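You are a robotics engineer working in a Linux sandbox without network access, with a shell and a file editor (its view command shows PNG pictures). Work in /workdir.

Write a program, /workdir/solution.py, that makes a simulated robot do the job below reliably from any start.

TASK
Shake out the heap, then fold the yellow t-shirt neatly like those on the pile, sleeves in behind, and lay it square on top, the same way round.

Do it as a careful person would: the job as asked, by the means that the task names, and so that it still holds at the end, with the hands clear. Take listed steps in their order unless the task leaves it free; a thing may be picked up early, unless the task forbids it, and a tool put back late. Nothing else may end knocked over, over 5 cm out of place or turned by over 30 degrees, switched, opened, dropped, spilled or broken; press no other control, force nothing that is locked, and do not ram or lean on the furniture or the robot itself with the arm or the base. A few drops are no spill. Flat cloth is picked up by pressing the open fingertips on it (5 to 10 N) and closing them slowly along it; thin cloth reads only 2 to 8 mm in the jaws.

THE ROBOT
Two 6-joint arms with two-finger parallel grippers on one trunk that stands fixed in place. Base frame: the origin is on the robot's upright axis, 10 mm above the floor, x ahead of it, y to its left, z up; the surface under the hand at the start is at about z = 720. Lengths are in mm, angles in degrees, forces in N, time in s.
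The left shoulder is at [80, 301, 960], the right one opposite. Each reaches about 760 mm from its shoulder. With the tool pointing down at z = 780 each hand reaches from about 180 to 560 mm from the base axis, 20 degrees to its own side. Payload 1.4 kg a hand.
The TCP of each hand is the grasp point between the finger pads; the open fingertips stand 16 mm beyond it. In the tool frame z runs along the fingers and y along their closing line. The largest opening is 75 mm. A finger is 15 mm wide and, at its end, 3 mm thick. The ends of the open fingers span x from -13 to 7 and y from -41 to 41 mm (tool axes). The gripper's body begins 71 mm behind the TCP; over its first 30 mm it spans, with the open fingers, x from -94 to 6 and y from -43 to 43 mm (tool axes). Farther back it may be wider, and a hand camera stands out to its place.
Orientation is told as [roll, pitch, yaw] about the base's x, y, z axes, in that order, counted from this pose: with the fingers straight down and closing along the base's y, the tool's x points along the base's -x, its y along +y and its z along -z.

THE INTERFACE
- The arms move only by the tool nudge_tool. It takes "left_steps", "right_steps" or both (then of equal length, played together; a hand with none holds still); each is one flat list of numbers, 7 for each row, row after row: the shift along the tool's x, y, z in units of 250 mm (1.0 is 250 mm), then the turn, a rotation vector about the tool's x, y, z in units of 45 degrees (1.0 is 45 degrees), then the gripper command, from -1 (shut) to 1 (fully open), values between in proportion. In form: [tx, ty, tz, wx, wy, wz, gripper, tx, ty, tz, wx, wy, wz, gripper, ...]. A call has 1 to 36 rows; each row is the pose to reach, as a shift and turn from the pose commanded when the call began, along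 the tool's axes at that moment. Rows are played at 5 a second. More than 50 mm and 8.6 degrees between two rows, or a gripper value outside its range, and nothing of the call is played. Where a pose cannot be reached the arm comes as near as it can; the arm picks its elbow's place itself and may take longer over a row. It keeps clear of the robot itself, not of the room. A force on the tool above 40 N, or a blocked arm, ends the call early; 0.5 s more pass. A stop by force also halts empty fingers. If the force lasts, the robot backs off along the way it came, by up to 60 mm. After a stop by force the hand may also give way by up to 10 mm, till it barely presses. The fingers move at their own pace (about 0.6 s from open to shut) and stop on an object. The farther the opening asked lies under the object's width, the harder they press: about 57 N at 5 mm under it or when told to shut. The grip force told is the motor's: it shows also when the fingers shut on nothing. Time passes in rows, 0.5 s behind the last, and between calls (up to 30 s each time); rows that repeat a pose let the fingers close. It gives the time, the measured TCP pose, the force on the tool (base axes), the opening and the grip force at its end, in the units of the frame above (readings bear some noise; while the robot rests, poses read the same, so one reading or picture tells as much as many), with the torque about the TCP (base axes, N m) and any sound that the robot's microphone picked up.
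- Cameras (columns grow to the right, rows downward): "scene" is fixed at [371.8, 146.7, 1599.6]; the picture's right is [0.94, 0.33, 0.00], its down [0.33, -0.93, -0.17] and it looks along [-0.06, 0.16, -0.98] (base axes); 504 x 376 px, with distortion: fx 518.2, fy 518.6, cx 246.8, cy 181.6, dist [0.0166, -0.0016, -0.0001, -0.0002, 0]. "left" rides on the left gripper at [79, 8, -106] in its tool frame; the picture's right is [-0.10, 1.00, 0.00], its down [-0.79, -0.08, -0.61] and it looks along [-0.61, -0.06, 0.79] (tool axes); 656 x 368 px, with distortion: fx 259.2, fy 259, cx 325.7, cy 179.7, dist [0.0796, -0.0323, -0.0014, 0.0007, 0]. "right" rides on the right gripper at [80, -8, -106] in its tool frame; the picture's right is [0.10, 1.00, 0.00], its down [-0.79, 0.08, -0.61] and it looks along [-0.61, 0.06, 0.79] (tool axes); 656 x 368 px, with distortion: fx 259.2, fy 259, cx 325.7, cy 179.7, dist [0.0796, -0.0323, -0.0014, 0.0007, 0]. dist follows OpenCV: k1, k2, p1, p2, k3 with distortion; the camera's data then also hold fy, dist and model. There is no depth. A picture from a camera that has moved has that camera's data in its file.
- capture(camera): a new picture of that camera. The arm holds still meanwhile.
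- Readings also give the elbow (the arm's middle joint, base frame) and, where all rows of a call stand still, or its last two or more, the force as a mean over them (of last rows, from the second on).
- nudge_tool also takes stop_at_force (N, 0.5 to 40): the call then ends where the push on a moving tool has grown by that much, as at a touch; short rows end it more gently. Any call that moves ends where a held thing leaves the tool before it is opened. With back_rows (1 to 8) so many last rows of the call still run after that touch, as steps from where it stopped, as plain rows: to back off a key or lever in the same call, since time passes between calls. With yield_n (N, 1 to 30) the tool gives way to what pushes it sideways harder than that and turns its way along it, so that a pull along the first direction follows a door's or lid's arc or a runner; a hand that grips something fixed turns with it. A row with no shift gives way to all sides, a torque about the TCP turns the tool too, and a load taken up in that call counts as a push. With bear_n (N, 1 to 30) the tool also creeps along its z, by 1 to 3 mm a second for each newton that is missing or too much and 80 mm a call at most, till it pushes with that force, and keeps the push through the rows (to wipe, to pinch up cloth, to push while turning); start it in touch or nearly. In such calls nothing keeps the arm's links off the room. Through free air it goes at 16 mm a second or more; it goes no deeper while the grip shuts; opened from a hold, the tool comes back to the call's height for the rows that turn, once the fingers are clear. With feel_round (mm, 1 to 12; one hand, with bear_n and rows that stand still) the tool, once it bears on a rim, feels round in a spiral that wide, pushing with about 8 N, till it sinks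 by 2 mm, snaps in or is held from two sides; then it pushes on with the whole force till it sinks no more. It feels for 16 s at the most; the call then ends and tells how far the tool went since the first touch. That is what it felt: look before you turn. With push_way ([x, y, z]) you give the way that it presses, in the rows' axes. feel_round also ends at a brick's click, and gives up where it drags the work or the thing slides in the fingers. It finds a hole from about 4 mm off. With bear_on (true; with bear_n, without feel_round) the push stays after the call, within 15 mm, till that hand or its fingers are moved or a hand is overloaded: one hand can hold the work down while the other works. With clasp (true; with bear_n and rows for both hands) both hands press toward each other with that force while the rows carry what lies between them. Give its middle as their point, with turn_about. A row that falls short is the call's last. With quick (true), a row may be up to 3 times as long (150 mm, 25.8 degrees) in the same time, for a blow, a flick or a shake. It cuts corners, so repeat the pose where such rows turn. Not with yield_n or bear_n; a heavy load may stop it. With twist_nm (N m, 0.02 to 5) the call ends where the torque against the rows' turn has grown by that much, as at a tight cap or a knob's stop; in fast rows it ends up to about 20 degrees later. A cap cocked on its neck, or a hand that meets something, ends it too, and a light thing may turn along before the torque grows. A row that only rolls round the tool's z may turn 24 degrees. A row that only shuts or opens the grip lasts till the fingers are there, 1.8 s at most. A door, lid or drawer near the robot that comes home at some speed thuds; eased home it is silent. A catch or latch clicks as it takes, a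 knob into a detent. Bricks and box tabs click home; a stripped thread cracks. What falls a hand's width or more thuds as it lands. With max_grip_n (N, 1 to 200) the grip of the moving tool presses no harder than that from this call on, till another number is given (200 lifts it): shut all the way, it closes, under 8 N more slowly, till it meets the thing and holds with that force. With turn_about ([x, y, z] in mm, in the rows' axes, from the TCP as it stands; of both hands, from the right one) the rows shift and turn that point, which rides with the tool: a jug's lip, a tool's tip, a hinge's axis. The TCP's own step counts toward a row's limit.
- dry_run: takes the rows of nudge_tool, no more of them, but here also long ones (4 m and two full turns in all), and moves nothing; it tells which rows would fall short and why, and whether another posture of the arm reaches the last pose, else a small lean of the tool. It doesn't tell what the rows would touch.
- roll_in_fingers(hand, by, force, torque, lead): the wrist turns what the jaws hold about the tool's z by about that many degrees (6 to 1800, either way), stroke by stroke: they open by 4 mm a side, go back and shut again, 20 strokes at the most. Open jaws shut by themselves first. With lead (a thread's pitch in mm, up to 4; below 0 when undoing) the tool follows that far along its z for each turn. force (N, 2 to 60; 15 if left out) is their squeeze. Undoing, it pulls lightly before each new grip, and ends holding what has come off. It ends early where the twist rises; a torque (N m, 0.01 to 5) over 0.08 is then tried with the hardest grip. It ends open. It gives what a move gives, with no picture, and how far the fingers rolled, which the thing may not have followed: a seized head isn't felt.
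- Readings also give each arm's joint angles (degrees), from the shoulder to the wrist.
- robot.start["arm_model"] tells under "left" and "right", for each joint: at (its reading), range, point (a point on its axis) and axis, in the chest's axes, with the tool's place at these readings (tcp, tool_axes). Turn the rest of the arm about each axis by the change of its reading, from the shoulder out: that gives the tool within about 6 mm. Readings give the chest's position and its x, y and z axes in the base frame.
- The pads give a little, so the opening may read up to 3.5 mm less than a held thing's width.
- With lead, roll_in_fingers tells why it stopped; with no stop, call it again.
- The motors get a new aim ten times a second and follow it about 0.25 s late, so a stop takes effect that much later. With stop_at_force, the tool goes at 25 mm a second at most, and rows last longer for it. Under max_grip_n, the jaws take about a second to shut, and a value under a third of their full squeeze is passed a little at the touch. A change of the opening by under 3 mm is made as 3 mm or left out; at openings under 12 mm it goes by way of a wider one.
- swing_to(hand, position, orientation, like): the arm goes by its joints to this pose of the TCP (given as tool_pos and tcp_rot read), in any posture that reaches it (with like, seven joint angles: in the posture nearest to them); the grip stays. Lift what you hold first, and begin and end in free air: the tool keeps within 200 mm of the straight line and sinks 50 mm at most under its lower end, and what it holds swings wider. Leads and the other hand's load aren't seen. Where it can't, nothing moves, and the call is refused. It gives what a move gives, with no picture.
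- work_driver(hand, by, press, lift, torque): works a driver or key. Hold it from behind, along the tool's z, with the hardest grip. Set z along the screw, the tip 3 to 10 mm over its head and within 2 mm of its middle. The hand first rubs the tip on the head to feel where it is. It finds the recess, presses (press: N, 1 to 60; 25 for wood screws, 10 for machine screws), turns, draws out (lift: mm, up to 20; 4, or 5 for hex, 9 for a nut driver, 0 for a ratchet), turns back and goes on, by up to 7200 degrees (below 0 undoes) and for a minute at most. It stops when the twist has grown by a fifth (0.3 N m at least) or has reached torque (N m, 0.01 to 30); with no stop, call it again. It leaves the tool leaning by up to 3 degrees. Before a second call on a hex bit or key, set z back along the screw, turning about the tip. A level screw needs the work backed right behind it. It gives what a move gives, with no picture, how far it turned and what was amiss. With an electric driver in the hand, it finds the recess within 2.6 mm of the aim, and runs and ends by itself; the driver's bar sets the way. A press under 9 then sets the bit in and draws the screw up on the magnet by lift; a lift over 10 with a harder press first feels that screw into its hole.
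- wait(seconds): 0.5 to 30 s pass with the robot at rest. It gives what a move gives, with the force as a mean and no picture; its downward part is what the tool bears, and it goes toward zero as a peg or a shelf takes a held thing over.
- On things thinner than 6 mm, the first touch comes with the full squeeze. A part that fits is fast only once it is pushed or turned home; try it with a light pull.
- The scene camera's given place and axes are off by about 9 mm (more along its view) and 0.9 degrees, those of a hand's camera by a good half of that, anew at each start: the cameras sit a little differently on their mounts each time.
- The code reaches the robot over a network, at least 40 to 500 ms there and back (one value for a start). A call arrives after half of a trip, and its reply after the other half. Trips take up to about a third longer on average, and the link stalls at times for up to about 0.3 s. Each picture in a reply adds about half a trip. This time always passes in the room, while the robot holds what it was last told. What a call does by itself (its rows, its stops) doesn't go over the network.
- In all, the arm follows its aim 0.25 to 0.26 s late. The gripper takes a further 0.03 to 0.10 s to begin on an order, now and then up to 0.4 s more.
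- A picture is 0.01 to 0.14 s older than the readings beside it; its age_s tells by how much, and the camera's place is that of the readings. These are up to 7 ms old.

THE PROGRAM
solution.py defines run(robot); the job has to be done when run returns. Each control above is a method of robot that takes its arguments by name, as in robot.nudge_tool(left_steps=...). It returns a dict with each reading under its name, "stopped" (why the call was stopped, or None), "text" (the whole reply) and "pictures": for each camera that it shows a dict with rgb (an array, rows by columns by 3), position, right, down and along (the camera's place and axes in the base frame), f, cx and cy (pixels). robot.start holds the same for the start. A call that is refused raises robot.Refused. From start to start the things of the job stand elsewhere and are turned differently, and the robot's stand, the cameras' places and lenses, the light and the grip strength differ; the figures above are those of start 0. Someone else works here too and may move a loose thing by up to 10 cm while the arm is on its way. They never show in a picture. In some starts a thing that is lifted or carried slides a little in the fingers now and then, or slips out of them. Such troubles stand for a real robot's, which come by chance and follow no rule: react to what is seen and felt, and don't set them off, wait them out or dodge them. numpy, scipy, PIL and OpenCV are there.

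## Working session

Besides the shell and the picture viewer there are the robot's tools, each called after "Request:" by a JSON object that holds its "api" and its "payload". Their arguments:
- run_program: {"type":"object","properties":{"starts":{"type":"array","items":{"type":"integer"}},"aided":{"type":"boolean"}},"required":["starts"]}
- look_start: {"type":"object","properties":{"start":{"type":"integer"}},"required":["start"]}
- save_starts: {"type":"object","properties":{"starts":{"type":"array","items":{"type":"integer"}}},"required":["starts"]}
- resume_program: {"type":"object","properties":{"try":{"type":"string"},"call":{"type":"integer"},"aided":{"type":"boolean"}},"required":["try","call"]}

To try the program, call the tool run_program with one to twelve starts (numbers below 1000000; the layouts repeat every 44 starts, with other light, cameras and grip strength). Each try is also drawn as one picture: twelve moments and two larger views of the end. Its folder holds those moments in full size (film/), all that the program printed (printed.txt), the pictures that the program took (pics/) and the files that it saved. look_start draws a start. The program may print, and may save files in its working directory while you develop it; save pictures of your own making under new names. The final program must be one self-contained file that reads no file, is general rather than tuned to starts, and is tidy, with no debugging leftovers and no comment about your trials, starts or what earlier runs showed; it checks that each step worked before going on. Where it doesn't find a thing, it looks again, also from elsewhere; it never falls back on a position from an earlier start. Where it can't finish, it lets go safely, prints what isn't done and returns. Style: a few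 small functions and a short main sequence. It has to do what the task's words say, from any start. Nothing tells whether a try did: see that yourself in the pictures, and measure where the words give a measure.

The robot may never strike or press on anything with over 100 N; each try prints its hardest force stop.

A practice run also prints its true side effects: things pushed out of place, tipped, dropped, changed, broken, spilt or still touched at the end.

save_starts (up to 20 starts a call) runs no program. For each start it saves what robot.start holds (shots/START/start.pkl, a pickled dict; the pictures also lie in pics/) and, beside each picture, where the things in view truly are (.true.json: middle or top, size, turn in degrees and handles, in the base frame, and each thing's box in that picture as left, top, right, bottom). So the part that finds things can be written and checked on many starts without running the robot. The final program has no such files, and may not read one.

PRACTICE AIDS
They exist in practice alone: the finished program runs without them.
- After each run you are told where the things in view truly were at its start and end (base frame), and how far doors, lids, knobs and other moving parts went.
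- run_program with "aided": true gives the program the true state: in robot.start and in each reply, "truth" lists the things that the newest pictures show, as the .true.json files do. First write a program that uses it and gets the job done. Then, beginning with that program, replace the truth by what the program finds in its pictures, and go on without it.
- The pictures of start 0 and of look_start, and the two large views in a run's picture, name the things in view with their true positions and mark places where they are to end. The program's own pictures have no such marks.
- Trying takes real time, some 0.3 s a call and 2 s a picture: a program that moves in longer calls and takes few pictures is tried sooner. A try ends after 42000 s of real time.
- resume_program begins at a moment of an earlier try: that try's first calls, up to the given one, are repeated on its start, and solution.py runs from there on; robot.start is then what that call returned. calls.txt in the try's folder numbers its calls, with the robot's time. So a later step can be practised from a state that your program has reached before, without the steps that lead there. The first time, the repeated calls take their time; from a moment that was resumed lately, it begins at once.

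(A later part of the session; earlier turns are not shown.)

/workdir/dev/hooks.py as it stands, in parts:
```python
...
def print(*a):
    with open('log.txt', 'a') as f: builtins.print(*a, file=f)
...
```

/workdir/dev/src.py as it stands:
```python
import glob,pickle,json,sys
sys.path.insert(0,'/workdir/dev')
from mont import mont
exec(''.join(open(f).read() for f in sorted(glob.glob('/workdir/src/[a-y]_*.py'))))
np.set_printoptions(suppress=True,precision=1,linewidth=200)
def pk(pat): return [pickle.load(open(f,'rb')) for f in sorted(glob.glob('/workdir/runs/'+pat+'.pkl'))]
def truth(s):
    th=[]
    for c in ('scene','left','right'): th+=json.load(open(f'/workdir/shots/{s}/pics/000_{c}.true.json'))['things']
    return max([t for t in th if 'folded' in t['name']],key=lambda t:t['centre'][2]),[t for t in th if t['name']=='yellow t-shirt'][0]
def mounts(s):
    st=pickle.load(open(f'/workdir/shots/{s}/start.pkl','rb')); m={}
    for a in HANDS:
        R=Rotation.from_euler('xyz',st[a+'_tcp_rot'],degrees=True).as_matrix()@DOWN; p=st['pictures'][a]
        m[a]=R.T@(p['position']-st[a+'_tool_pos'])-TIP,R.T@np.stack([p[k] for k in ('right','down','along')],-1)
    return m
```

```bash
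cd /workdir && cat src/e_spread.py
```

```text
# ---------------------------------------------------------------- handling cloth

def pinch(rig, grips, opening, force, clear=70, sweep=0, least=0.7):
    """Pick up cloth at each hand's waypoint; where too little is caught, try again farther in.

    With sweep, the hand starts so far outward and comes in as it closes, to take an edge through all its layers.
    """
    def inward(grip, by):
        return grip["at"] + by * heading(grip["inward"])

    rig.move({hand: [READY[hand], {**grip, "at": inward(grip, -sweep), "h": clear, "grip": opening}, dict(h=45)]
              for hand, grip in grips.items()}, quick=True)
    for farther in (0, 8, 16):
        rig.move({hand: [dict(at=inward(grip, farther - sweep), h=30, grip=opening, rows=3), dict(h=12), dict(h=1, rows=2),
                         dict(press=force, rows=3), dict(at=inward(grip, farther), grip=0, press=1.3 * force, rows=5),
                         dict(press=force, rows=2), dict(h=12, press=0)] for hand, grip in grips.items()})
        grips = {hand: grip for hand, grip in grips.items() if not rig.holds(hand, least)}
        if not grips:
            return
        opening, force = opening + 5, force + 1
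    raise Failed("the cloth was not caught")


def carry(rig, ways, **how):
    """Move with cloth in the hands and make sure that it is still there."""
    rig.move(ways, **how)
    if not all(rig.holds(hand) for hand in ways):
        raise Failed("the cloth slipped out")


def abreast(span, way):
    """Waypoints for both hands side by side, from the right hand's (x, y, h, lean)."""
    return {LEFT: [dict(at=(x, y + span), h=h, yaw=20, lean=lean) for x, y, h, lean in way],
            RIGHT: [dict(at=(x, y), h=h, yaw=bearing((x, y) - ARM_BASE[RIGHT]), lean=lean) for x, y, h, lean in way]}


def let_go(rig, hands, away):
    rig.move({hand: [dict(grip=35, h=rig.state[hand]["h"] + 2, rows=2),
                     dict(at=rig.state[hand]["at"] + away, h=rig.state[hand]["h"] + 20),
                     dict(h=rig.state[hand]["h"] + 60)] for hand in hands})


def grip_at(hand, spot, inward, lean=20):
    return dict(at=spot, inward=inward, yaw=bearing(spot - ARM_BASE[hand]), lean=lean)


def can_pick(rig, hand, spot, pile):
    """Whether a hand reaches a spot on the table with its camera clear of the table and the pile."""
    joints = rig.aim(hand, dict(grip_at(hand, spot, 0), h=0, roll=0, spin=0, grip=0, press=0))
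    if joints is None or spot[0] < 225:
        return False
    tip, axes = pose_for(hand, joints)
    lens = tip + axes @ LENS
    return lens[2] - rig.table > (68 if pile.covers(lens[:2], 35) else 42)


def hand_over(rig, grip):
    """Draw a corner to where the right hand can take it."""
    pinch(rig, {LEFT: dict(grip, yaw=bearing(grip["at"] - ARM_BASE[LEFT]), lean=0)}, 28, 4, clear=150)
    high = np.clip(length(grip["at"] - HANDOVER) / 3, 20, 130)
    carry(rig, {LEFT: [dict(at=(grip["at"] + HANDOVER) / 2, h=high), dict(at=HANDOVER, h=14, yaw=0, lean=0)]})
    let_go(rig, [LEFT], (0, 0))


# ---------------------------------------------------------------- spreading the shirt

def ends(shirt):
    """Grips for the two corners that lie farthest apart: the one nearer to the right arm comes first."""
    hull = cv2.convexHull(shirt.outline.astype(np.float32))[:, 0]
    a, b = np.unravel_index(length(hull[:, None] - hull).argmax(), (len(hull),) * 2)
    near, far = sorted(hull[[a, b]], key=lambda p: length(p - ARM_BASE[RIGHT]))
    along = bearing(far - near)
    return (grip_at(RIGHT, shirt.farthest(along + 180, 12), along),
            grip_at(LEFT, shirt.farthest(along, 12), along + 180))


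def shake_out(rig):
    """Lift the shirt by its cuffs, shake it and lay it down with its hem toward the robot."""
    span = 2 * HALF_SHIRT[:, 1].max() - 10
    carry(rig, {hand: [dict(h=150, lean=42)] + way for hand, way in abreast(span - 100, [(420, 180, 430, 60)]).items()})
    carry(rig, abreast(span, [(420, 180, 430, 60)]), step=25)
    carry(rig, abreast(span, [(480, 180, 480, 72), (380, 180, 400, 52)] * 3 + [(420, 180, 430, 60)]), quick=True, step=140)
    carry(rig, abreast(span, [(250, 210, 400, 50), (245, 210, 310, 40), (390, 218, 160, 40), (528, 232, 75, 40)]), step=38)
    let_go(rig, HANDS, (0, 0))


def turn_over(rig, shirt, pile):
    """Shake the shirt out again with each cuff in the other hand."""
    hand_over(rig, grip_at(LEFT, shirt.farthest(70, 12), -110))
    shirt = survey(rig, LEFT, HANDOVER + [80, 80], 4, pile)
    far = shirt.farthest(-60, 12, shirt.points[:, 0] > HANDOVER[0] + 80)
    near = shirt.farthest(-110, 12, length(shirt.points - HANDOVER) < 65)
    pinch(rig, {LEFT: dict(at=far, inward=110, yaw=-90, lean=25), RIGHT: grip_at(RIGHT, near, 70)}, 28, 4, 130)
    shake_out(rig)


def fling(rig, right, left):
    """Take the shirt by the corners of its hem and fling it out flat."""
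    pinch(rig, {LEFT: left, RIGHT: right}, 36, 4.5)
    span = length(rig.state[LEFT]["at"] - rig.state[RIGHT]["at"]) + 5
    carry(rig, abreast(span, [(370, 266, 250, 50), (260, 266, 490, 75)]))
    carry(rig, abreast(span, [(x, 266, h, lean) for x, h, lean in (
        (388, 480, 80), (513, 485, 85), (515, 490, 85), (510, 361, 75), (478, 233, 60), (432, 123, 45), (365, 54, 35),
        (300, 20, 30), (278, 10, 28))]), quick=True, step=145)
    let_go(rig, HANDS, (-20, 0))


def spread_step(rig, shirt, pile):
    """Do what brings the shirt nearer to lying flat on its face, hem toward the robot."""
    right, left = grip_at(RIGHT, shirt.farthest(-135, 20), 45), grip_at(LEFT, shirt.farthest(135, 20), -45)
    hem = left["at"] - right["at"]
    opened = shirt.area > 80000 and 235 < length(hem) < 310 and abs(bearing(hem) - 90) < 25
    print('opened', opened, round(length(hem)), round(bearing(hem)))  # DEV
    if not opened:
        right, left = ends(shirt)
    if opened and shirt.face_up:
        turn_over(rig, shirt, pile)
    elif not can_pick(rig, RIGHT, right["at"], pile):
        hand_over(rig, right)
    elif opened:
        fling(rig, right, dict(left, yaw=20, lean=0))
    else:
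        pinch(rig, {LEFT: left, RIGHT: right}, 28, 4, 150)
        shake_out(rig)


def set_down(rig):
    """Lower whatever the hands hold, let it go and move them aside."""
    for hand in HANDS:
        if rig.state[hand]["grip"] < 10 and rig.holds(hand):
            rig.move({hand: [dict(h=max(rig.state[hand]["h"], 120), press=0, roll=0)]})
    for hand, spot in ((LEFT, WORK_MIDDLE + [0, 90]), (RIGHT, HANDOVER + [0, 50])):
        if rig.state[hand]["grip"] < 10 and rig.holds(hand):
            rig.move({hand: [dict(grip_at(hand, spot, 0, 40)), dict(h=70)]})
            let_go(rig, [hand], (0, 0))
        rig.park(hand)


def spread(rig, pile):
    """Work on the shirt until it lies flat on its face."""
    near = WORK_MIDDLE
    for _ in range(7):
        rig.park(RIGHT)
        shirt = survey(rig, LEFT, near, 4, pile)
        near = shirt.points.mean(0)
        place, overlap = shirt.as_spread()
        print('spread', place.middle, round(place.direction), round(overlap, 3))  # DEV
        checkpoint(rig, 'spread')  # DEV
        if overlap > 0.87 and not shirt.face_up and abs(place.direction) < 25:
            return shirt
        try:
            spread_step(rig, shirt, pile)
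        except Failed as failure:
            print("starting afresh:", failure)
            set_down(rig)
    raise Failed("the shirt could not be spread out")
```

```bash
cd /workdir && cat src/f_fold.py; cat dev/main.py dev/mk2.sh dev/hooks.py
```

```text
# ---------------------------------------------------------------- folding

def slide(rig, start, end, yaw, turn=0, h=6, opening=OPEN):
    """Bear on the cloth with the left hand, and shift and turn it on the table."""
    rig.move({LEFT: [dict(at=start, h=110, yaw=yaw, lean=0, roll=0, spin=0, grip=opening), dict(h=55)]}, quick=True)
    rig.move({LEFT: [dict(h=h + 12), dict(h=h, press=2, rows=3), dict(at=end, yaw=yaw + turn), {},
                     dict(h=h + 20, press=0, rows=2), dict(h=100)]}, step=25)


def turn_in(rig, place, start, end, high, low):
    """Take the edge of the cloth and lay it over sideways, in an arc so high and ending so low."""
    side = np.sign(place.local(start)[1])
    inward = -side * place.axes[1]
    roll = next((r for r in range(45, 0, -5) if length(end + inward * (45 + 182 * heading(r)[1]) - ARM_BASE[LEFT]) < 560), 0)
    print('turn in', place.local(start), place.local(end), roll)  # DEV
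    pinch(rig, {LEFT: dict(at=start, inward=bearing(inward), yaw=place.direction, lean=0, roll=-8 * side)}, 44, 3, sweep=10)
    carry(rig, {LEFT: [dict(at=start + (end - start) * (1 - heading(t)[0]) / 2, h=8 + (low - 4) * t / 180 + high * heading(t)[1],
                            roll=side * min(roll, t / 3)) for t in range(30, 181, 30)]}, step=30)
    rig.move({LEFT: [dict(at=end + 3 * inward, h=low, grip=16, rows=3), dict(at=end + 45 * inward, h=low + 10, rows=3), dict(h=100)]})


def fold_sides(rig, shirt, pile):
    """Draw the shirt clear by its left sleeve; then fold both sides and their sleeves onto its back."""
    cuff = shirt.farthest(65, 24)
    slide(rig, cuff, cuff + [-10, 80], bearing(cuff - ARM_BASE[LEFT]), h=1, opening=20)
    shirt = survey(rig, LEFT, WORK_MIDDLE, 4, pile)
    place, _ = shirt.as_spread()
    print('place', place.middle, place.direction, _)  # DEV
    checkpoint(rig, 'towed')  # DEV
    width = pile.size[1] - 8
    for side in (-1, 1):
        for first, last, u, v, high, low in ((50, 60, 55, 154, 48, 16), (230, 390, 305, 220, 75, 22)):
            along = place.local(shirt.points)[:, 0]
            start = shirt.farthest(place.direction + 90 * side, 17, (along > first) & (along < last))
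            turn_in(rig, place, start, place.at(u, side * (width - min(v, abs(place.local(start)[1]) + 55))), high, low)
            shirt = survey(rig, LEFT, place.at(210, 0), 6, pile)
    return shirt


def draw_near(rig, shirt, pile):
    """Slide the strip to where both hands reach its hem; bearing on it off its middle turns it as well."""
    goal = Box((490, 300), 0)
    for _ in range(6):
        strip = shirt.box(0)
        print('strip', strip.middle, round(strip.direction), strip.size)  # DEV
        shift, turn = strip.local(goal.middle), -strip.direction
        if (abs(shift) < [22, 14]).all() and abs(turn) < 5:
            return shirt, strip
        u = np.clip(SHIRT_LENGTH ** 2 / 12 * np.radians(turn) / shift[1], -130, 100) - 25
        slide(rig, strip.at(u, 0), goal.at(u, 0), strip.direction + 90, turn)
        shirt = survey(rig, LEFT, goal.middle, 8, pile)
    raise Failed("the shirt could not be drawn near")


def astride(box, span, way):
    """Waypoints for the hands at both sides of a box, leaning toward each other, from (u, h, lean, flip).

    flip turns what they hold forward over its end.
    """
    return {hand: [dict(at=box.at(u, side * span / 2), h=h, yaw=box.direction - 90 * side, lean=lean, roll=0,
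                        spin=90 + side * flip) for u, h, lean, flip in way] for hand, side in ((LEFT, 1), (RIGHT, -1))}


def take_by_sides(rig, garment, box, inset, opening, least):
    """Take both side edges so far from the box's near end; gives the place between the hands and their distance."""
    u, v = box.local(garment.points).T
    edges = v[abs(u + box.size[0] / 2 - inset) < 6]
    held, span = Box(box.at(inset - box.size[0] / 2, (edges.max() + edges.min()) / 2), box.direction), np.ptp(edges) - 2 * BITE
    grips = {hand: dict(point, inward=point["yaw"]) for hand, (point,) in astride(held, span, [(0, 0, 8, 0)]).items()}
    pinch(rig, grips, opening, 4, 130, BITE + 16 - opening / 2, least)
    return held, span


def find_collar(rig, foot, width):
    """Where the collar end of the strip lies, while its hem is held up over the foot."""
    view = TopView([rig.picture(LEFT)], rig.table + 8, foot.middle - [0, 170], foot.middle + [400, 170])
    patches = [patch for patch in view.garments() if patch[length(view.xy - foot.at(120, 0)) < 40].any()]
    if not patches:
        raise Failed("the collar is not to be seen")
    part = Garment(view, patches[0])
    end = foot.local(part.farthest(foot.direction, 6))[0] + 6
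    shape = np.array([(0, width / 2), (np.interp(width / 2, *HALF_SHIRT[:-4:-1].T[::-1]), width / 2), *HALF_SHIRT[-2:]])
    collar, _ = part.fit(shape - [SHIRT_LENGTH, 0], Box(foot.at(end, 0), foot.direction), foot.local(part.outline)[:, 0] > end - 110)
    keep(rig, part, polys=[[collar.at(u - SHIRT_LENGTH, k * v) for k in (1, -1) for u, v in shape[::k]]]); print('collar', collar.middle, collar.direction)  # DEV
    return collar


def fold_across(rig, shirt, strip):
    """Lift the hem, which draws the strip nearer, and lay it over onto the shoulders."""
    hem, span = take_by_sides(rig, shirt, strip, 20, 66, 2.5)
    foot = Box(hem.at(245 - hem.middle[0], 0), hem.direction)
    carry(rig, astride(foot, span, [(50, 70, 35, 35), (25, 150, 40, 65), (0, 230, 45, 90), (0, 232, 45, 90)]), step=22)
    collar = find_collar(rig, foot, strip.size[1])
    carry(rig, astride(collar, span, [(-185, 195, 45, 110), (-130, 135, 45, 135), (-75, 65, 45, 165),
                                      (-45, 36, 45, 180), (-30, 32, 45, 180)]), step=30)
    draw_away(rig)


def draw_away(rig):
    """Open both hands and draw them off sideways, which flattens the edges that they held."""
    outward = {hand: -heading(state["yaw"]) for hand, state in rig.state.items()}
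    rig.move({hand: [dict(at=state["at"] + out * outward[hand], h=state["h"] + up, grip=20, rows=rows)
                     for out, up, rows in ((2, -6, 3), (40, 10, 3), (55, 75, 1))] for hand, state in rig.state.items()})


def turn_round(rig, packet, pile):
    """Tow the packet by one end and the other until its collar points toward the robot."""
    for end, goal in ((1, (400, 540)), (-1, (540, 330)), *((1, (320, 295)), (-1, (465, 290))) * 3):
        start = packet.at(72 * end, 0)
        askew = wrap(bearing(end * (goal - start)) - packet.direction)
        turn = askew - 2 * bearing(heading(askew / 2) * [np.exp(length(goal - start) / TRAIL), 1])
        slide(rig, start, goal, wrap(2 * packet.direction + turn) / 2 - turn / 2, turn)
        shirt = survey(rig, LEFT, np.array(goal), 15, pile)
        expected, packet = packet.direction + turn, shirt.box(packet.direction + turn)
        print('tow', round(expected), packet.middle, round(packet.direction), packet.size)  # DEV
        if abs(packet.direction - 176) < 14 and length(packet.at(72, 0) - (320, 295)) < 25:
            return shirt, packet
    raise Failed("the folded shirt could not be turned round")


def lay_on_pile(rig, shirt, packet, pile, top):
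    """Lift the packet by its shoulders and lay it on the pile, fold first, which turns it face up."""
    inset = 25
    held, span = take_by_sides(rig, shirt, Box(packet.middle, packet.direction - 180, packet.size), inset, 72, 4.5)
    hang = packet.size[0] - inset
    foot = Box(pile.at(-packet.size[0] / 2, 0), pile.direction)
    carry(rig, astride(held, span, [(25, 70, 35, 35), (70, 150, 40, 65), (90, top + hang + 50, 45, 90)]), step=22)
    carry(rig, astride(foot, span, [(25, top + hang + 50, 45, 90), (10, top + hang + 25, 45, 90)]), step=22)
    rig.picture(LEFT)  # DEV
    way = [(0.05, 1, 90), (0.25, 0.88, 110), (0.55, 0.62, 135), (0.82, 0.33, 165), (0.95, 0.2, 180), (1, 0.17, 180)]
    carry(rig, astride(foot, span, [(u * hang, top + h * hang, 45, flip) for u, h, flip in way]), step=22)
    draw_away(rig)
def stage(rig, name, pile, top):
    rig.pb = (pile.middle, pile.direction, pile.size); rig.ph = top; checkpoint(rig, name); TAG[0] = name
def main(robot, at=None):
    order = ['spread', 'sides', 'near', 'across', 'round', 'lay']
    if at:
        rig = resume(robot, *at[:2]); pile = Box(*rig.pb); top = rig.ph; order = order[order.index(at[2]):order.index(at[3]) + 1]
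        if at[2] != 'spread': shirt = survey(rig, LEFT, np.array([420, 340]), 15 if at[2] in ('round', 'lay') else 6, pile); strip = shirt.box(0); packet = shirt.box(180)
    else:
        rig = Rig(robot); pile, top = prepare(rig); print('pile', pile.middle, pile.direction, pile.size, top)
    for name in order:
        stage(rig, name, pile, top)
        if name == 'spread': shirt = spread(rig, pile)
        if name == 'sides': shirt = fold_sides(rig, shirt, pile)
        if name == 'near': shirt, strip = draw_near(rig, shirt, pile)
        if name == 'across':
            fold_across(rig, shirt, strip); rig.park(RIGHT); shirt = survey(rig, LEFT, strip.at(-100, 0), 15, pile); b = shirt.box(0); print('packet', b.middle, round(b.direction), b.size)
        if name == 'round': shirt, packet = turn_round(rig, shirt.box(0), pile)
        if name == 'lay':
            rig.park(LEFT); TAG[0] = 'pile'; pile = find_pile(rig, pile.middle, top - 8); print('pile', pile.middle, pile.direction, pile.size); TAG[0] = 'lay'
            lay_on_pile(rig, shirt, packet, pile, top); rig.park(LEFT); stage(rig, 'end', pile, top)
            g = keep(rig, _survey(rig, RIGHT, pile.middle, top + 22), polys=[corners(pile)]); b = g.box(pile.direction)
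            print('END', pile.local(b.middle), round(b.direction - pile.direction), b.size - pile.size); rig.park(RIGHT)
#!/bin/bash
cd /workdir; (cat src/[a-y]_*.py dev/hooks.py -) > solution.py; python3 -m py_compile solution.py

# ======== DEV HOOKS
import builtins, json, pickle, time, traceback, glob
np.set_printoptions(suppress=True, precision=1, linewidth=200)
def print(*a):
    with open('log.txt', 'a') as f: builtins.print(*a, file=f)
class Spy:
    def __init__(s, robot, n=0):
        s.r = robot; s.start = robot.start; s.Refused = robot.Refused; s.n = n; s.t0 = time.time(); s.shirt = None; s.pile = None; s.rig = None; s.t = 0
    def __getattr__(s, name):
        def call(**kw):
            s.n += 1
            r = getattr(s.r, name)(**kw)
            for t in r.get('truth', []):
                if name == 'capture' and t['name'] == 'yellow t-shirt': s.shirt = t; s.own = np.array(t['own_corners'] + [t['neck']])
                if t['name'].startswith('folded') and (s.pile is None or t['centre'][2] >= s.pile['centre'][2] - 5): s.pile = t
            if name == 'nudge_tool' and s.rig:
                rig = s.rig; rig.reading = r; o = f"[{s.n} t={r['time_s']:.0f} w={time.time()-s.t0:.0f}]"
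                for a in HANDS:
                    if a + '_steps' in kw:
                        p, R = rig.true_pose(a)
                        o += f" {a[0].upper()} {(p-[0,0,rig.table]).round().astype(int)} l{np.degrees(np.arctan2(-R[2,0],-R[2,2])):.0f} e{(rig.read_pose(a)[0]-rig.command[a][0]).round().astype(int)} g{r[a+'_gripper_width']}"
                print(o, r['stopped'] or '', *[l for l in r['text'].split('\n') if 'out of reach' in l or 'sound' in l])
            return r
        return call
_look = Rig.picture
def save(rig, p, name):
    s = rig.robot; f = f'{s.n:03d}_{name}'
    cv2.imwrite(f + '.png', p['rgb'][:, :, ::-1])
    d = {k: v for k, v in p.items() if k not in ('rgb', 'free')}
    if 'place' in p: d.update(position=p['place'], right=p['axes'][:, 0], down=p['axes'][:, 1], along=p['axes'][:, 2]); pickle.dump(dict(p, zt=rig.table, shirt=s.shirt, pile=s.pile), open(f + '.pkl', 'wb'))
    json.dump({**{k: (v.tolist() if isinstance(v, np.ndarray) else v) for k, v in d.items()}, 'shirt': s.shirt, 'zt': float(rig.table)}, open(f + '.json', 'w'))
def look(self, hand, **where):
    p = _look(self, hand, **where); save(self, p, TAG[0] + '_' + hand); return p
Rig.picture = look
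TAG = ['cal']
def snap(rig, name='f'):
    save(rig, rig.robot.capture(camera='scene')['pictures']['scene'], name + '_scene')
    s = rig.robot
    if s.shirt: print(f'[{s.n}] own', s.own.astype(int).tolist(), 'open', s.shirt['lies_open'], 'top', round(s.shirt['top_z'] - rig.table))
def checkpoint(rig, name):
    s = rig.robot; pickle.dump({k: v for k, v in vars(rig).items() if k != 'robot'}, open(f'rig{s.n}.pk', 'wb')); print('CHECKPOINT', name, s.n)
def resume(robot, run, n):
    rig = Rig.__new__(Rig); vars(rig).update(pickle.load(open(f'/workdir/runs/{run}/rig{n}.pk', 'rb'))); rig.robot = robot; robot.n = n; robot.rig = rig; [v.setdefault('spin', 0) for v in rig.state.values()]; return rig
_init = Rig.__init__
def init(self, robot): robot.rig = self; _init(self, robot)
Rig.__init__ = init
def run(robot):
    try: main(Spy(robot))
    except Exception: print(traceback.format_exc()); builtins.print('CRASH')
_survey = survey
def survey(rig, hand, near, height, ignore=None):
    return keep(rig, _survey(rig, hand, near, height, ignore))
def keep(rig, g, **more):
    s = rig.robot
    v = g.view; im = v.rgb.astype(np.uint8)
    pickle.dump(dict(rgb=im, seen=v.seen, patch=g.patch, low=v.low, cell=v.cell, shirt=s.shirt, pile=s.pile, **more), open(f'{s.n:03d}_{TAG[0]}.top', 'wb'))
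    print(f'[{s.n}] survey {TAG[0]} area {g.area:.0f} print {v.printed(g.patch)[1]:.3f}', (s.own[:, :2].astype(int).tolist(), s.shirt['lies_open'], round(s.shirt['top_z'] - rig.table)) if s.shirt else '')
    return g
def hands(rig, which=HANDS):
    for a in which: im = rig.robot.capture(camera=a)['pictures'][a]['rgb'][70:270, 200:460, ::-1]; cv2.imwrite(f'{rig.robot.n:03d}_{a[0]}.hand.png', im)
def corners(b): return [b.at(i * b.size[0] / 2, j * b.size[1] / 2) for i, j in ((-1, -1), (-1, 1), (1, 1), (1, -1))]
```

```bash
cd /workdir && cat dev/seq.py dev/l2.sh dev/tv.py dev/fake.py; ls runs/059_start16 | grep top; cat runs/059_start16/log.txt | grep -v '^\[[0-9]* t=' | head -80; python3 dev/seq.py 059 sides,near,across,round,end 16 6 2.0
```

```text
# seq.py run tags starts ncols k [box]: one row per start
import sys,glob,pickle,cv2,numpy as np; sys.path.insert(0,'/workdir/dev')
from show import draw; from mont import mont
run,tags,starts,n,k=sys.argv[1:6]; n=int(n); box=[float(v) for v in sys.argv[6:10]] or (180,720,100,740)
ims=[];lab=[]
for s in starts.split(','):
    fs=sorted(sum([glob.glob(f'/workdir/runs/{run}_start{s}/*_{t}.top') for t in tags.split(',')],[])); fs=fs[:n] if n>0 else fs[n:]
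    for f in fs:
        t=pickle.load(open(f,'rb')); b=box
        if len(box)<4:
            i,j=np.nonzero(t['patch']); c=t['low']+t['cell']*np.array([i.min()+i.max(),j.min()+j.max()])/2; b=[c[0]-box[0],c[0]+box[0],c[1]-box[-1],c[1]+box[-1]]
        ims.append(draw(t,b,float(k))); lab.append(f'{s} '+f.split('/')[-1][:3])
    for _ in range(abs(n)-len(fs)): ims.append(np.zeros((8,8,3),np.uint8)); lab.append('')
W=max(i.shape[1] for i in ims)
cv2.imwrite('/workdir/view/a.png',mont(ims,abs(n)*max(1,1400//(W*abs(n))),lab))
#!/bin/bash
cd /workdir; date +%d-%H:%M; d=$(ls -d runs/* | tail -1); grep -v ' l-1[6789] ' $d/log.txt | cut -c1-170 | grep -v -E "^ +(~|File|\^)" | tail -${N:-30}; rm -f view/a.png; [ -n "$1" ] && python3 dev/show.py . "$@"
# tv.py pattern h x0 x1 y0 y1 k
exec(open('/workdir/dev/src.py').read())
from show import *
pat=sys.argv[1]; h,x0,x1,y0,y1,k=map(float,sys.argv[2:8])
P=pk(pat); v=TopView(P,P[0]['zt']+h,low=(60,-480))
im=draw(dict(rgb=v.rgb.astype('u1'),low=v.low,cell=2,shirt=P[-1]['shirt']),[x0,x1,y0,y1],k)
ims=[im]+[cv2.imread(f) for f in sys.argv[8:]]
cv2.imwrite('/workdir/view/a.png',mont(ims,len(ims),['']*len(ims)))
"""kinematic stand-in: python3 dev/fake.py <<E code using rig E"""
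import sys,io,contextlib; sys.path.insert(0,'/workdir/dev')
import colfit as CF
exec(open('/workdir/dev/src.py').read())
BALLS=np.load('/workdir/dev/balls.npy')
class Fake:
    class Refused(Exception): pass
    def __init__(s,n=2):
        s.start=pickle.load(open(f'/workdir/shots/{n}/start.pkl','rb')); s.r=dict(s.start); s.m=mounts(n); s.verbose=1; s.t=0
    def pose(s,a):
        R=Rotation.from_euler('xyz',s.r[a+'_tcp_rot'],degrees=True).as_matrix()@DOWN; return np.array(s.r[a+'_tool_pos']),R
    def swing_to(s,**k): return s.r
    def capture(s,camera):
        p,R=s.pose(camera); o,C=s.m[camera]; C=R@C
        return {'pictures':{camera:dict(s.start['pictures'][camera],position=p+R@(TIP+o),right=C[:,0],down=C[:,1],along=C[:,2])}}
    def nudge_tool(s,quick=False,**k):
        P0={a:s.pose(a) for a in HANDS}; G=[]; low=[]; near=[]; ln={a:[] for a in HANDS}
        for i in range(len(next(iter(k.values())))//7):
            for a in HANDS:
                if a+'_steps' in k:
                    r=np.array(k[a+'_steps'][7*i:7*i+7]); p,R=P0[a]; p=p+R@r[:3]*250; R=R@Rotation.from_rotvec(r[3:6]*45,degrees=True).as_matrix(); q,Q=s.pose(a)
                    assert length(p-q)<(150 if quick else 50) and np.degrees(Rotation.from_matrix(Q.T@R).magnitude())<(25.8 if quick else 8.6)
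                    s.r[a+'_tool_pos']=p; s.r[a+'_tcp_rot']=Rotation.from_matrix(R@DOWN).as_euler('xyz',degrees=True); s.r[a+'_gripper_width']=max(7,(r[6]+1)*37.5)
                    c=p+R@(TIP+LENS); low.append(c[2]-730); near.append(min(c[0],p[0]-23) if abs(p[1])<520 and min(c[2],p[2])<900 else 999); ln[a].append(-Rotation.from_matrix(R@DOWN).as_euler('ZYX',degrees=True)[1])
            P=[s.pose(a) for a in HANDS]
            G.append(CF.gap(BALLS,np.array([[np.vstack([p+R@TIP,R.T,CF.chain(a,p+R@TIP,R)]) for a,(p,R) in zip(HANDS,P)]]))[0])
        s.t+=.2*len(G)+.7
        if s.verbose or min(G)<15 or min(near)<192 or min(low)<35: print(f'rows {len(G)} gap {min(G):.0f}@{np.argmin(G)} camh {min(low):.0f} camx {min(near):.0f}',*[f'{a[0]} {s.pose(a)[0].round()} lean {min(v):.0f}..{max(v):.0f}' for a,v in ln.items() if v])
        return s.r
robot=Fake(); rig=Rig(robot)
if __name__=='__main__': exec(sys.stdin.read())
065_cal.top
072_cal.top
095_spread.top
111_spread.top
123_spread.top
131_sides.top
143_sides.top
153_sides.top
161_sides.top
169_sides.top
175_near.top
181_near.top
185_across.top
192_across.top
200_round.top
208_round.top
214_round.top
219_pile.top
231_end.top
patch 33288 [374. 358.] 0.0063024904
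patch 26520 [384. -82.] 0.17076208
patch 20464 [ 356. -104.] 0.07837744
patch 13224 [422. 266.] 2.7283251e-05
patch 24148 [388. -98.] 0.2976969
patch 31288 [384. -88.] 0.33404884
right found 12
left found 12
fit 0.95 [-0.   0.2 -0.5 -0.3  0.1 -1.  -6.8  1.9 -1.2 -0.3  0.   0.   4.8 -1.3 -8.7] [-0.   0.2  0.2  1.8 -0.4 -1.2  6.8 -1.9  1.2 -0.1  0.2  0.1 -1.3 -3.9 -8.1] [ 387.2 -114.5  766.7]
[65] survey cal area 38180 print 0.333 ([[428, 219], [418, 291], [519, 350], [346, 242], [442, 383]], 0.2, 109)
[72] survey cal area 28952 print 0.000 ([[428, 219], [418, 291], [519, 350], [346, 242], [442, 383]], 0.2, 109)
pile [ 417.1 -103.1] 15.416631643499915 [211.5 178.6] 38.543389668477744
CHECKPOINT spread 88
[95] survey spread area 29132 print 0.000 ([[428, 219], [418, 291], [519, 350], [346, 242], [442, 383]], 0.2, 111)
spread [120.7 464.3] -9 0.188
CHECKPOINT spread 95
opened False 87 82
[111] survey spread area 102608 print 0.000 ([[271, 305], [263, 615], [497, 692], [527, 241], [447, 458]], 0.69, 34)
spread [205.7 460.3] 1 0.694
CHECKPOINT spread 111
opened True 280 92
[123] survey spread area 130728 print 0.004 ([[260, 249], [275, 552], [588, 610], [557, 234], [656, 442]], 0.86, 46)
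spread [249.7 404.9] 5 0.91
CHECKPOINT spread 123
CHECKPOINT sides 123
[131] survey sides area 140804 print 0.000 ([[272, 269], [277, 558], [583, 682], [561, 235], [675, 452]], 0.93, 30)
place [261.5 429.9] 3.886220016719146 0.9346780716114507
CHECKPOINT towed 131
turn in [  54.9 -143.9] [ 55.  -16.6] 45
[143] survey sides area 123240 print 0.000 ([[265, 419], [277, 558], [583, 682], [545, 237], [675, 450]], 0.82, 33)
turn in [ 265.7 -198.3] [305.   49.4] 0
[153] survey sides area 104504 print 0.000 ([[267, 421], [277, 558], [583, 682], [568, 505], [676, 451]], 0.7, 28)
turn in [ 57.9 136.5] [55.  16.6] 45
[161] survey sides area 84976 print 0.000 ([[262, 425], [278, 460], [528, 648], [568, 506], [675, 452]], 0.56, 27)
turn in [270.3 194.2] [305.  -49.4] 45
[169] survey sides area 70072 print 0.000 ([[262, 425], [271, 436], [576, 402], [568, 506], [675, 453]], 0.47, 39)
CHECKPOINT near 169
strip [464.2 447.9] 3 [416.  166.1]
[175] survey near area 66008 print 0.000 ([[287, 304], [295, 319], [599, 285], [577, 385], [686, 355]], 0.46, 46)
strip [483.4 319.6] 6 [403.6 160.4]
[181] survey near area 68680 print 0.000 ([[287, 305], [295, 319], [599, 263], [591, 367], [698, 318]], 0.48, 38)
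strip [488.4 311.7] 1 [411.2 164.3]
CHECKPOINT across 181
[185] survey across area 40516 print 0.017 ([[260, 301], [281, 347], [373, 271], [379, 376], [479, 309]], 0.29, 265)
collar [475.2 316.3] -3.7457221848669473
[192] survey across area 38724 print 0.000 ([[458, 248], [455, 345], [388, 267], [388, 376], [486, 306]], 0.27, 54)
packet [376.3 327.6] -7 [214.3 179.6]
CHECKPOINT round 192
[200] survey round area 38652 print 0.000 ([[472, 497], [382, 538], [424, 442], [326, 490], [432, 547]], 0.28, 54)
tow 58 [363.9 465.1] 57 [212.8 180.9]
[208] survey round area 39964 print 0.000 ([[521, 500], [441, 441], [545, 432], [454, 370], [456, 491]], 0.27, 51)
tow 121 [498.9 396.9] 119 [217.5 181.7]
[214] survey round area 39036 print 0.000 ([[316, 366], [333, 267], [387, 356], [403, 248], [296, 304]], 0.27, 51)
tow 183 [400.2 301.2] 181 [213.2 180.6]
CHECKPOINT lay 214
[219] survey pile area 37124 print 0.341 ([[316, 366], [333, 267], [387, 356], [403, 248], [296, 304]], 0.27, 51)
pile [ 416.1 -103.7] 15.567880857438242 [207.4 177.1]
CHECKPOINT end 227
[231] survey end area 41152 print 0.296 ([[507, -18], [496, -99], [441, -57], [442, -121], [495, -71]], 0.22, 102)
END [7.9 6.8] -1 [10.  10.8]
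```

```bash
cd /workdir && grep -n "def fling" -A22 runs/035_start7/solution.py; grep -n "def shake_out" -A16 runs/035_start7/solution.py; grep -n "def abreast" -A8 runs/035_start7/solution.py; grep -n "    def move" -A32 runs/035_start7/solution.py; grep -n "def spread_step" -A28 runs/035_start7/solution.py;  grep -n "def turn_over" -A22 runs/035_start7/solution.py; grep -n "^def pinch" -A22 runs/035_start7/solution.py
```

```text
601:def fling(rig, right, left):
602-    """Take the shirt by the corners of its hem and fling it out flat."""
603-    pinch(rig, {LEFT: left, RIGHT: right}, 36, 4.5)
604-    span = length(rig.state[LEFT]["at"] - rig.state[RIGHT]["at"]) + 5
605-    carry(rig, abreast(span, [(370, 260, 250, 50), (260, 270, 490, 75)]))
606-    carry(rig, abreast(span, [(388, 260, 480, 80), (518, 245, 485, 85), (520, 245, 490, 85), (514, 245, 361, 75),
607-                              (480, 252, 233, 60), (432, 262, 123, 45), (362, 272, 54, 35), (295, 280, 20, 30),
608-                              (268, 282, 10, 28)]), quick=True, step=145)
609-    let_go(rig, HANDS, (-20, 0))
610-
611-
612-def spread_step(rig, shirt, pile):
613-    """Do what brings the shirt nearer to lying flat on its face, hem toward the robot."""
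614-    right, left = grip_at(RIGHT, shirt.farthest(-135, 20), 45), grip_at(LEFT, shirt.farthest(135, 20), -45)
615-    hem = left["at"] - right["at"]
616-    opened = shirt.area > 80000 and 235 < length(hem) < 310 and abs(bearing(hem) - 90) < 25
617-    print('opened', opened, round(length(hem)), round(bearing(hem)))  # DEV
618-    if not opened:
619-        right, left = ends(shirt)
620-    if opened and shirt.face_up:
621-        turn_over(rig, shirt, pile)
622-    elif not can_pick(rig, RIGHT, right["at"], pile):
623-        hand_over(rig, right)
583:def shake_out(rig, right, left, clear=150):
584-    """Lift the shirt by its cuffs, shake it and lay it down with its hem toward the robot."""
585-    pinch(rig, {LEFT: left, RIGHT: right}, 28, 4, clear)
586-    span = 2 * HALF_SHIRT[:, 1].max() - 10
587-    carry(rig, {hand: [dict(h=clear, lean=42)] + way for hand, way in abreast(span - 100, [(420, 180, 430, 60)]).items()})
588-    carry(rig, abreast(span, [(420, 180, 430, 60)]), step=25)
589-    carry(rig, abreast(span, [(480, 180, 480, 72), (380, 180, 400, 52)] * 3 + [(420, 180, 430, 60)]), quick=True, step=140)
590-    carry(rig, abreast(span, [(250, 225, 400, 50), (245, 225, 310, 40), (390, 220, 160, 40), (530, 215, 85, 40)]), step=38)
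591-    let_go(rig, HANDS, (0, 0))
592-
593-
594-def turn_over(rig, shirt, pile):
595-    """Shake the shirt out again with each cuff in the other hand."""
596-    hand_over(rig, grip_at(LEFT, shirt.farthest(65, 12), -115))
597-    shirt = survey(rig, LEFT, HANDOVER + [150, 50], 4, pile)
598-    shake_out(rig, grip_at(RIGHT, shirt.farthest(-140, 12), 40, 34), grip_at(LEFT, shirt.farthest(-50, 12), 130), 80)
599-
537:def abreast(span, way):
538-    """Waypoints for both hands side by side, from the right hand's (x, y, h, lean)."""
539-    return {LEFT: [dict(at=(x, y + span), h=h, yaw=20, lean=lean) for x, y, h, lean in way],
540-            RIGHT: [dict(at=(x, y), h=h, yaw=58, lean=lean) for x, y, h, lean in way]}
541-
542-
543-def let_go(rig, hands, away):
544-    rig.move({hand: [dict(grip=35, h=rig.state[hand]["h"] + 2, rows=2),
545-                     dict(at=rig.state[hand]["at"] + away, h=rig.state[hand]["h"] + 20),
305:    def move(self, ways, quick=False, step=None):
306-        """Take each hand through its list of waypoints; a waypoint names what changes."""
307-        step = step or (110 if quick else 45)
308-        rows = {hand: [] for hand in ways}
309-        before, self.planned = dict(self.state), dict(self.command)
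310-        try:
311-            for points in zip(*ways.values()):
312-                goals = {hand: {key: np.asarray(point.get(key, value), float) for key, value in self.state[hand].items()}
313-                         for hand, point in zip(ways, points)}
314-                least = max(point.get("rows", 1) for point in points)
315-                for hand, poses in self.rows_to(goals, points[0].get("step", step), 24 if quick else 8, least).items():
316-                    rows[hand] += poses
317-                    self.planned[hand] = poses[-1][:2]
318-                self.state.update(goals)
319-        except Failed:
320-            self.state = before
321-            raise
322-        for first in range(0, len(rows[hand]), 36):
323-            self.play({hand: poses[first:first + 36] for hand, poses in rows.items()}, quick)
324-
325-    def play(self, rows, quick):
326-        steps = {}
327-        for hand, poses in rows.items():
328-            tip0, axes0 = self.command[hand]
329-            steps[hand + "_steps"] = [float(value) for tip, axes, grip in poses for value in (
330-                *axes0.T @ (tip - axes @ TIP - tip0 + axes0 @ TIP) / 250,
331-                *Rotation.from_matrix(axes0.T @ axes).as_rotvec(degrees=True) / 45,
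332-                np.clip(2 * grip / OPEN - 1, -1, 1))]
333-            self.command[hand] = poses[-1][:2]
334-        try:
335-            self.reading = self.robot.nudge_tool(quick=quick, **steps)
336-            trouble = self.reading["stopped"] or next((key for key in self.reading if "out of reach" in key), None)
337-        except self.robot.Refused as refusal:
612:def spread_step(rig, shirt, pile):
613-    """Do what brings the shirt nearer to lying flat on its face, hem toward the robot."""
614-    right, left = grip_at(RIGHT, shirt.farthest(-135, 20), 45), grip_at(LEFT, shirt.farthest(135, 20), -45)
615-    hem = left["at"] - right["at"]
616-    opened = shirt.area > 80000 and 235 < length(hem) < 310 and abs(bearing(hem) - 90) < 25
617-    print('opened', opened, round(length(hem)), round(bearing(hem)))  # DEV
618-    if not opened:
619-        right, left = ends(shirt)
620-    if opened and shirt.face_up:
621-        turn_over(rig, shirt, pile)
622-    elif not can_pick(rig, RIGHT, right["at"], pile):
623-        hand_over(rig, right)
624-    elif opened:
625-        fling(rig, right, dict(left, yaw=20, lean=0))
626-    else:
627-        shake_out(rig, right, left)
628-
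629-
630-
631-def set_down(rig):
632-    """Lower whatever the hands hold, let it go and move them aside."""
633-    for hand in HANDS:
634-        if rig.state[hand]["grip"] < 10 and rig.holds(hand):
635-            rig.move({hand: [dict(h=max(rig.state[hand]["h"], 120), press=0, roll=0)]})
636-    for hand, spot in ((LEFT, WORK_MIDDLE + [0, 90]), (RIGHT, HANDOVER + [50, 0])):
637-        if rig.state[hand]["grip"] < 10 and rig.holds(hand):
638-            rig.move({hand: [dict(grip_at(hand, spot, 0, 40)), dict(h=70)]})
639-            let_go(rig, [hand], (0, 0))
640-        rig.park(hand)
594:def turn_over(rig, shirt, pile):
595-    """Shake the shirt out again with each cuff in the other hand."""
596-    hand_over(rig, grip_at(LEFT, shirt.farthest(65, 12), -115))
597-    shirt = survey(rig, LEFT, HANDOVER + [150, 50], 4, pile)
598-    shake_out(rig, grip_at(RIGHT, shirt.farthest(-140, 12), 40, 34), grip_at(LEFT, shirt.farthest(-50, 12), 130), 80)
599-
600-
601-def fling(rig, right, left):
602-    """Take the shirt by the corners of its hem and fling it out flat."""
603-    pinch(rig, {LEFT: left, RIGHT: right}, 36, 4.5)
604-    span = length(rig.state[LEFT]["at"] - rig.state[RIGHT]["at"]) + 5
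605-    carry(rig, abreast(span, [(370, 260, 250, 50), (260, 270, 490, 75)]))
606-    carry(rig, abreast(span, [(388, 260, 480, 80), (518, 245, 485, 85), (520, 245, 490, 85), (514, 245, 361, 75),
607-                              (480, 252, 233, 60), (432, 262, 123, 45), (362, 272, 54, 35), (295, 280, 20, 30),
608-                              (268, 282, 10, 28)]), quick=True, step=145)
609-    let_go(rig, HANDS, (-20, 0))
610-
611-
612-def spread_step(rig, shirt, pile):
613-    """Do what brings the shirt nearer to lying flat on its face, hem toward the robot."""
614-    right, left = grip_at(RIGHT, shirt.farthest(-135, 20), 45), grip_at(LEFT, shirt.farthest(135, 20), -45)
615-    hem = left["at"] - right["at"]
616-    opened = shirt.area > 80000 and 235 < length(hem) < 310 and abs(bearing(hem) - 90) < 25
515:def pinch(rig, grips, opening, force, clear=70):
516-    """Pick up cloth at each hand's waypoint; where nothing is caught, try a little farther in."""
517-    rig.move({hand: [dict(h=max(rig.state[hand]["h"], clear)), {"roll": 0, **grip, "h": clear, "grip": opening}, dict(h=45)]
518-              for hand, grip in grips.items()}, quick=True)
519-    for farther in (0, 8, 16):
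520-        rig.move({hand: [dict(at=grip["at"] + farther * heading(grip["inward"]), h=25, grip=opening, rows=2), dict(h=7),
521-                         dict(h=1, press=0.6 * force), dict(press=force), dict(grip=0, press=1.3 * force, rows=5),
522-                         dict(press=force, rows=2), dict(h=10, press=0)] for hand, grip in grips.items()})
523-        grips = {hand: grip for hand, grip in grips.items() if not rig.holds(hand)}
524-        if not grips:
525-            return
526-        opening, force = opening + 5, force + 1.5
527-    raise Failed("the cloth was not caught")
528-
529-
530-def carry(rig, ways, **how):
531-    """Move with cloth in the hands and make sure that it is still there."""
532-    rig.move(ways, **how)
533-    if not all(rig.holds(hand) for hand in ways):
534-        raise Failed("the cloth slipped out")
535-
536-
537-def abreast(span, way):
```

View /workdir/view/a.png

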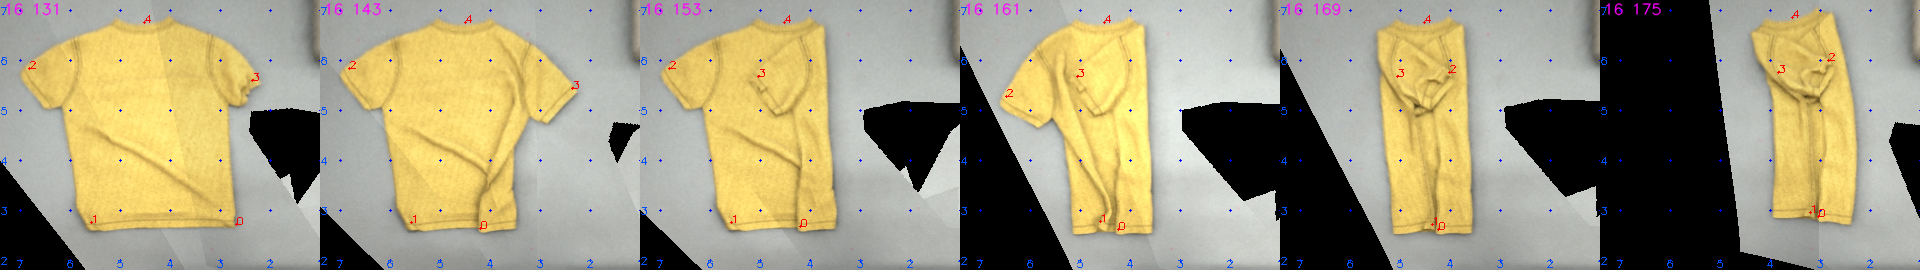

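```bash
cd /workdir && ls runs/059_start16 | grep -v -E "\.(pkl|json|top|pk)$" | tail -22; ls runs/059_start16/film; tail -30 runs/059_start16/log.txt | cut -c1-170
```

```text
190_across_left.png
192_across_left.png
196_round_left.png
198_round_left.png
200_round_left.png
204_round_left.png
206_round_left.png
208_round_left.png
212_round_left.png
214_round_left.png
217_pile_right.png
219_pile_right.png
224_lay_left.png
229_end_right.png
231_end_right.png
calls.txt
film
film.png
log.txt
pics
printed.txt
solution.py
00_0s.png
01_24s.png
02_43s.png
03_69s.png
04_94s.png
05_120s.png
06_147s.png
07_184s.png
08_236s.png
09_300s.png
10_358s.png
11_423s.png
[203 t=361 w=1351] L [467 345 343] l-18 e[ 1  0 -3] g74.9 
[205 t=363 w=1353] L [460 217 345] l-18 e[ 0 -1 -2] g74.9 
[207 t=365 w=1354] L [429 472 346] l-18 e[-3  3  0] g74.9 
[208] survey round area 39964 print 0.000 ([[521, 500], [441, 441], [545, 432], [454, 370], [456, 491]], 0.27, 51)
tow 121 [498.9 396.9] 119 [217.5 181.7]
[209 t=368 w=1356] L [467 459  60] l-0 e[ 3 -1  5] g74.9 
[210 t=373 w=1383] L [319 296  97] l-1 e[-1  1 -3] g74.9 
[211 t=375 w=1384] L [468 313 347] l-18 e[-1  1  0] g74.9 
[213 t=377 w=1386] L [452 187 348] l-18 e[0 1 1] g74.9 
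[214] survey round area 39036 print 0.000 ([[316, 366], [333, 267], [387, 356], [403, 248], [296, 304]], 0.27, 51)
tow 183 [400.2 301.2] 181 [213.2 180.6]
CHECKPOINT lay 214
[215 t=380 w=1388] L [226 644 223] l10 e[-4  4  1] g74.9 
[216 t=383 w=1389] R [350 -15 346] l-18 e[-4  0  0] g74.5 
[218 t=385 w=1391] R [ 424 -123  342] l-18 e[-3 -2 -4] g74.5 
[219] survey pile area 37124 print 0.341 ([[316, 366], [333, 267], [387, 356], [403, 248], [296, 304]], 0.27, 51)
pile [ 416.1 -103.7] 15.567880857438242 [207.4 177.1]
[220 t=388 w=1393] L [319 373  50] l0 e[1 5 0] g71.6 R [318 233  45] l2 e[ -1  -5 -10] g71.6 
[221 t=393 w=1420] L [316 356   9] l-1 e[-2 -4 -3] g8.6 R [321 250  10] l1 e[ 1  4 -2] g6.1 
[222 t=398 w=1473] L [406 353 284] l-46 e[-2 -8  0] g8.6 R [405 255 284] l60 e[-5  8 -2] g6.1 
[223 t=405 w=1542] L [311 -81 261] l-35 e[ 3 -6  5] g8.6 R [ 339 -176  263] l47 e[0 8 4] g6.1 
[225 t=410 w=1597] L [478 -35  84] l-42 e[-1 -8  7] g8.6 R [ 509 -128   74] l1 e[-1  9  3] g6.1 
[226 t=412 w=1621] L [464  24 148] l-42 e[ 0 -2 -7] g20.2 R [ 524 -191  155] l0 e[-1 -1  2] g20.2 
[227 t=415 w=1628] L [227 641 214] l10 e[-3  0 -8] g74.5 
CHECKPOINT end 227
[228 t=418 w=1630] R [353 -14 344] l-18 e[-1  2 -2] g74.9 
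[230 t=420 w=1631] R [ 428 -119  342] l-18 e[ 1  1 -4] g74.9 
[231] survey end area 41152 print 0.296 ([[507, -18], [496, -99], [441, -57], [442, -121], [495, -71]], 0.22, 102)
END [7.9 6.8] -1 [10.  10.8]
[232 t=423 w=1633] R [ 293 -480  238] l10 e[ 3  0 -4] g74.9 
```

```bash
cd /workdir && python3 dev/seq.py 059 near,across,round,pile,end 16 -8 1.0 150 && python3 -c "
import cv2,numpy as np
a=cv2.imread('view/a.png'); w=a.shape[1]//2; a=np.vstack([a[:,:w],a[:,w:]])
b=cv2.imread('runs/059_start16/film/11_423s.png'); print(a.shape,b.shape)
cv2.imwrite('view/a.png',a)"
```

```text
(600, 1200, 3) (400, 640, 3)
```

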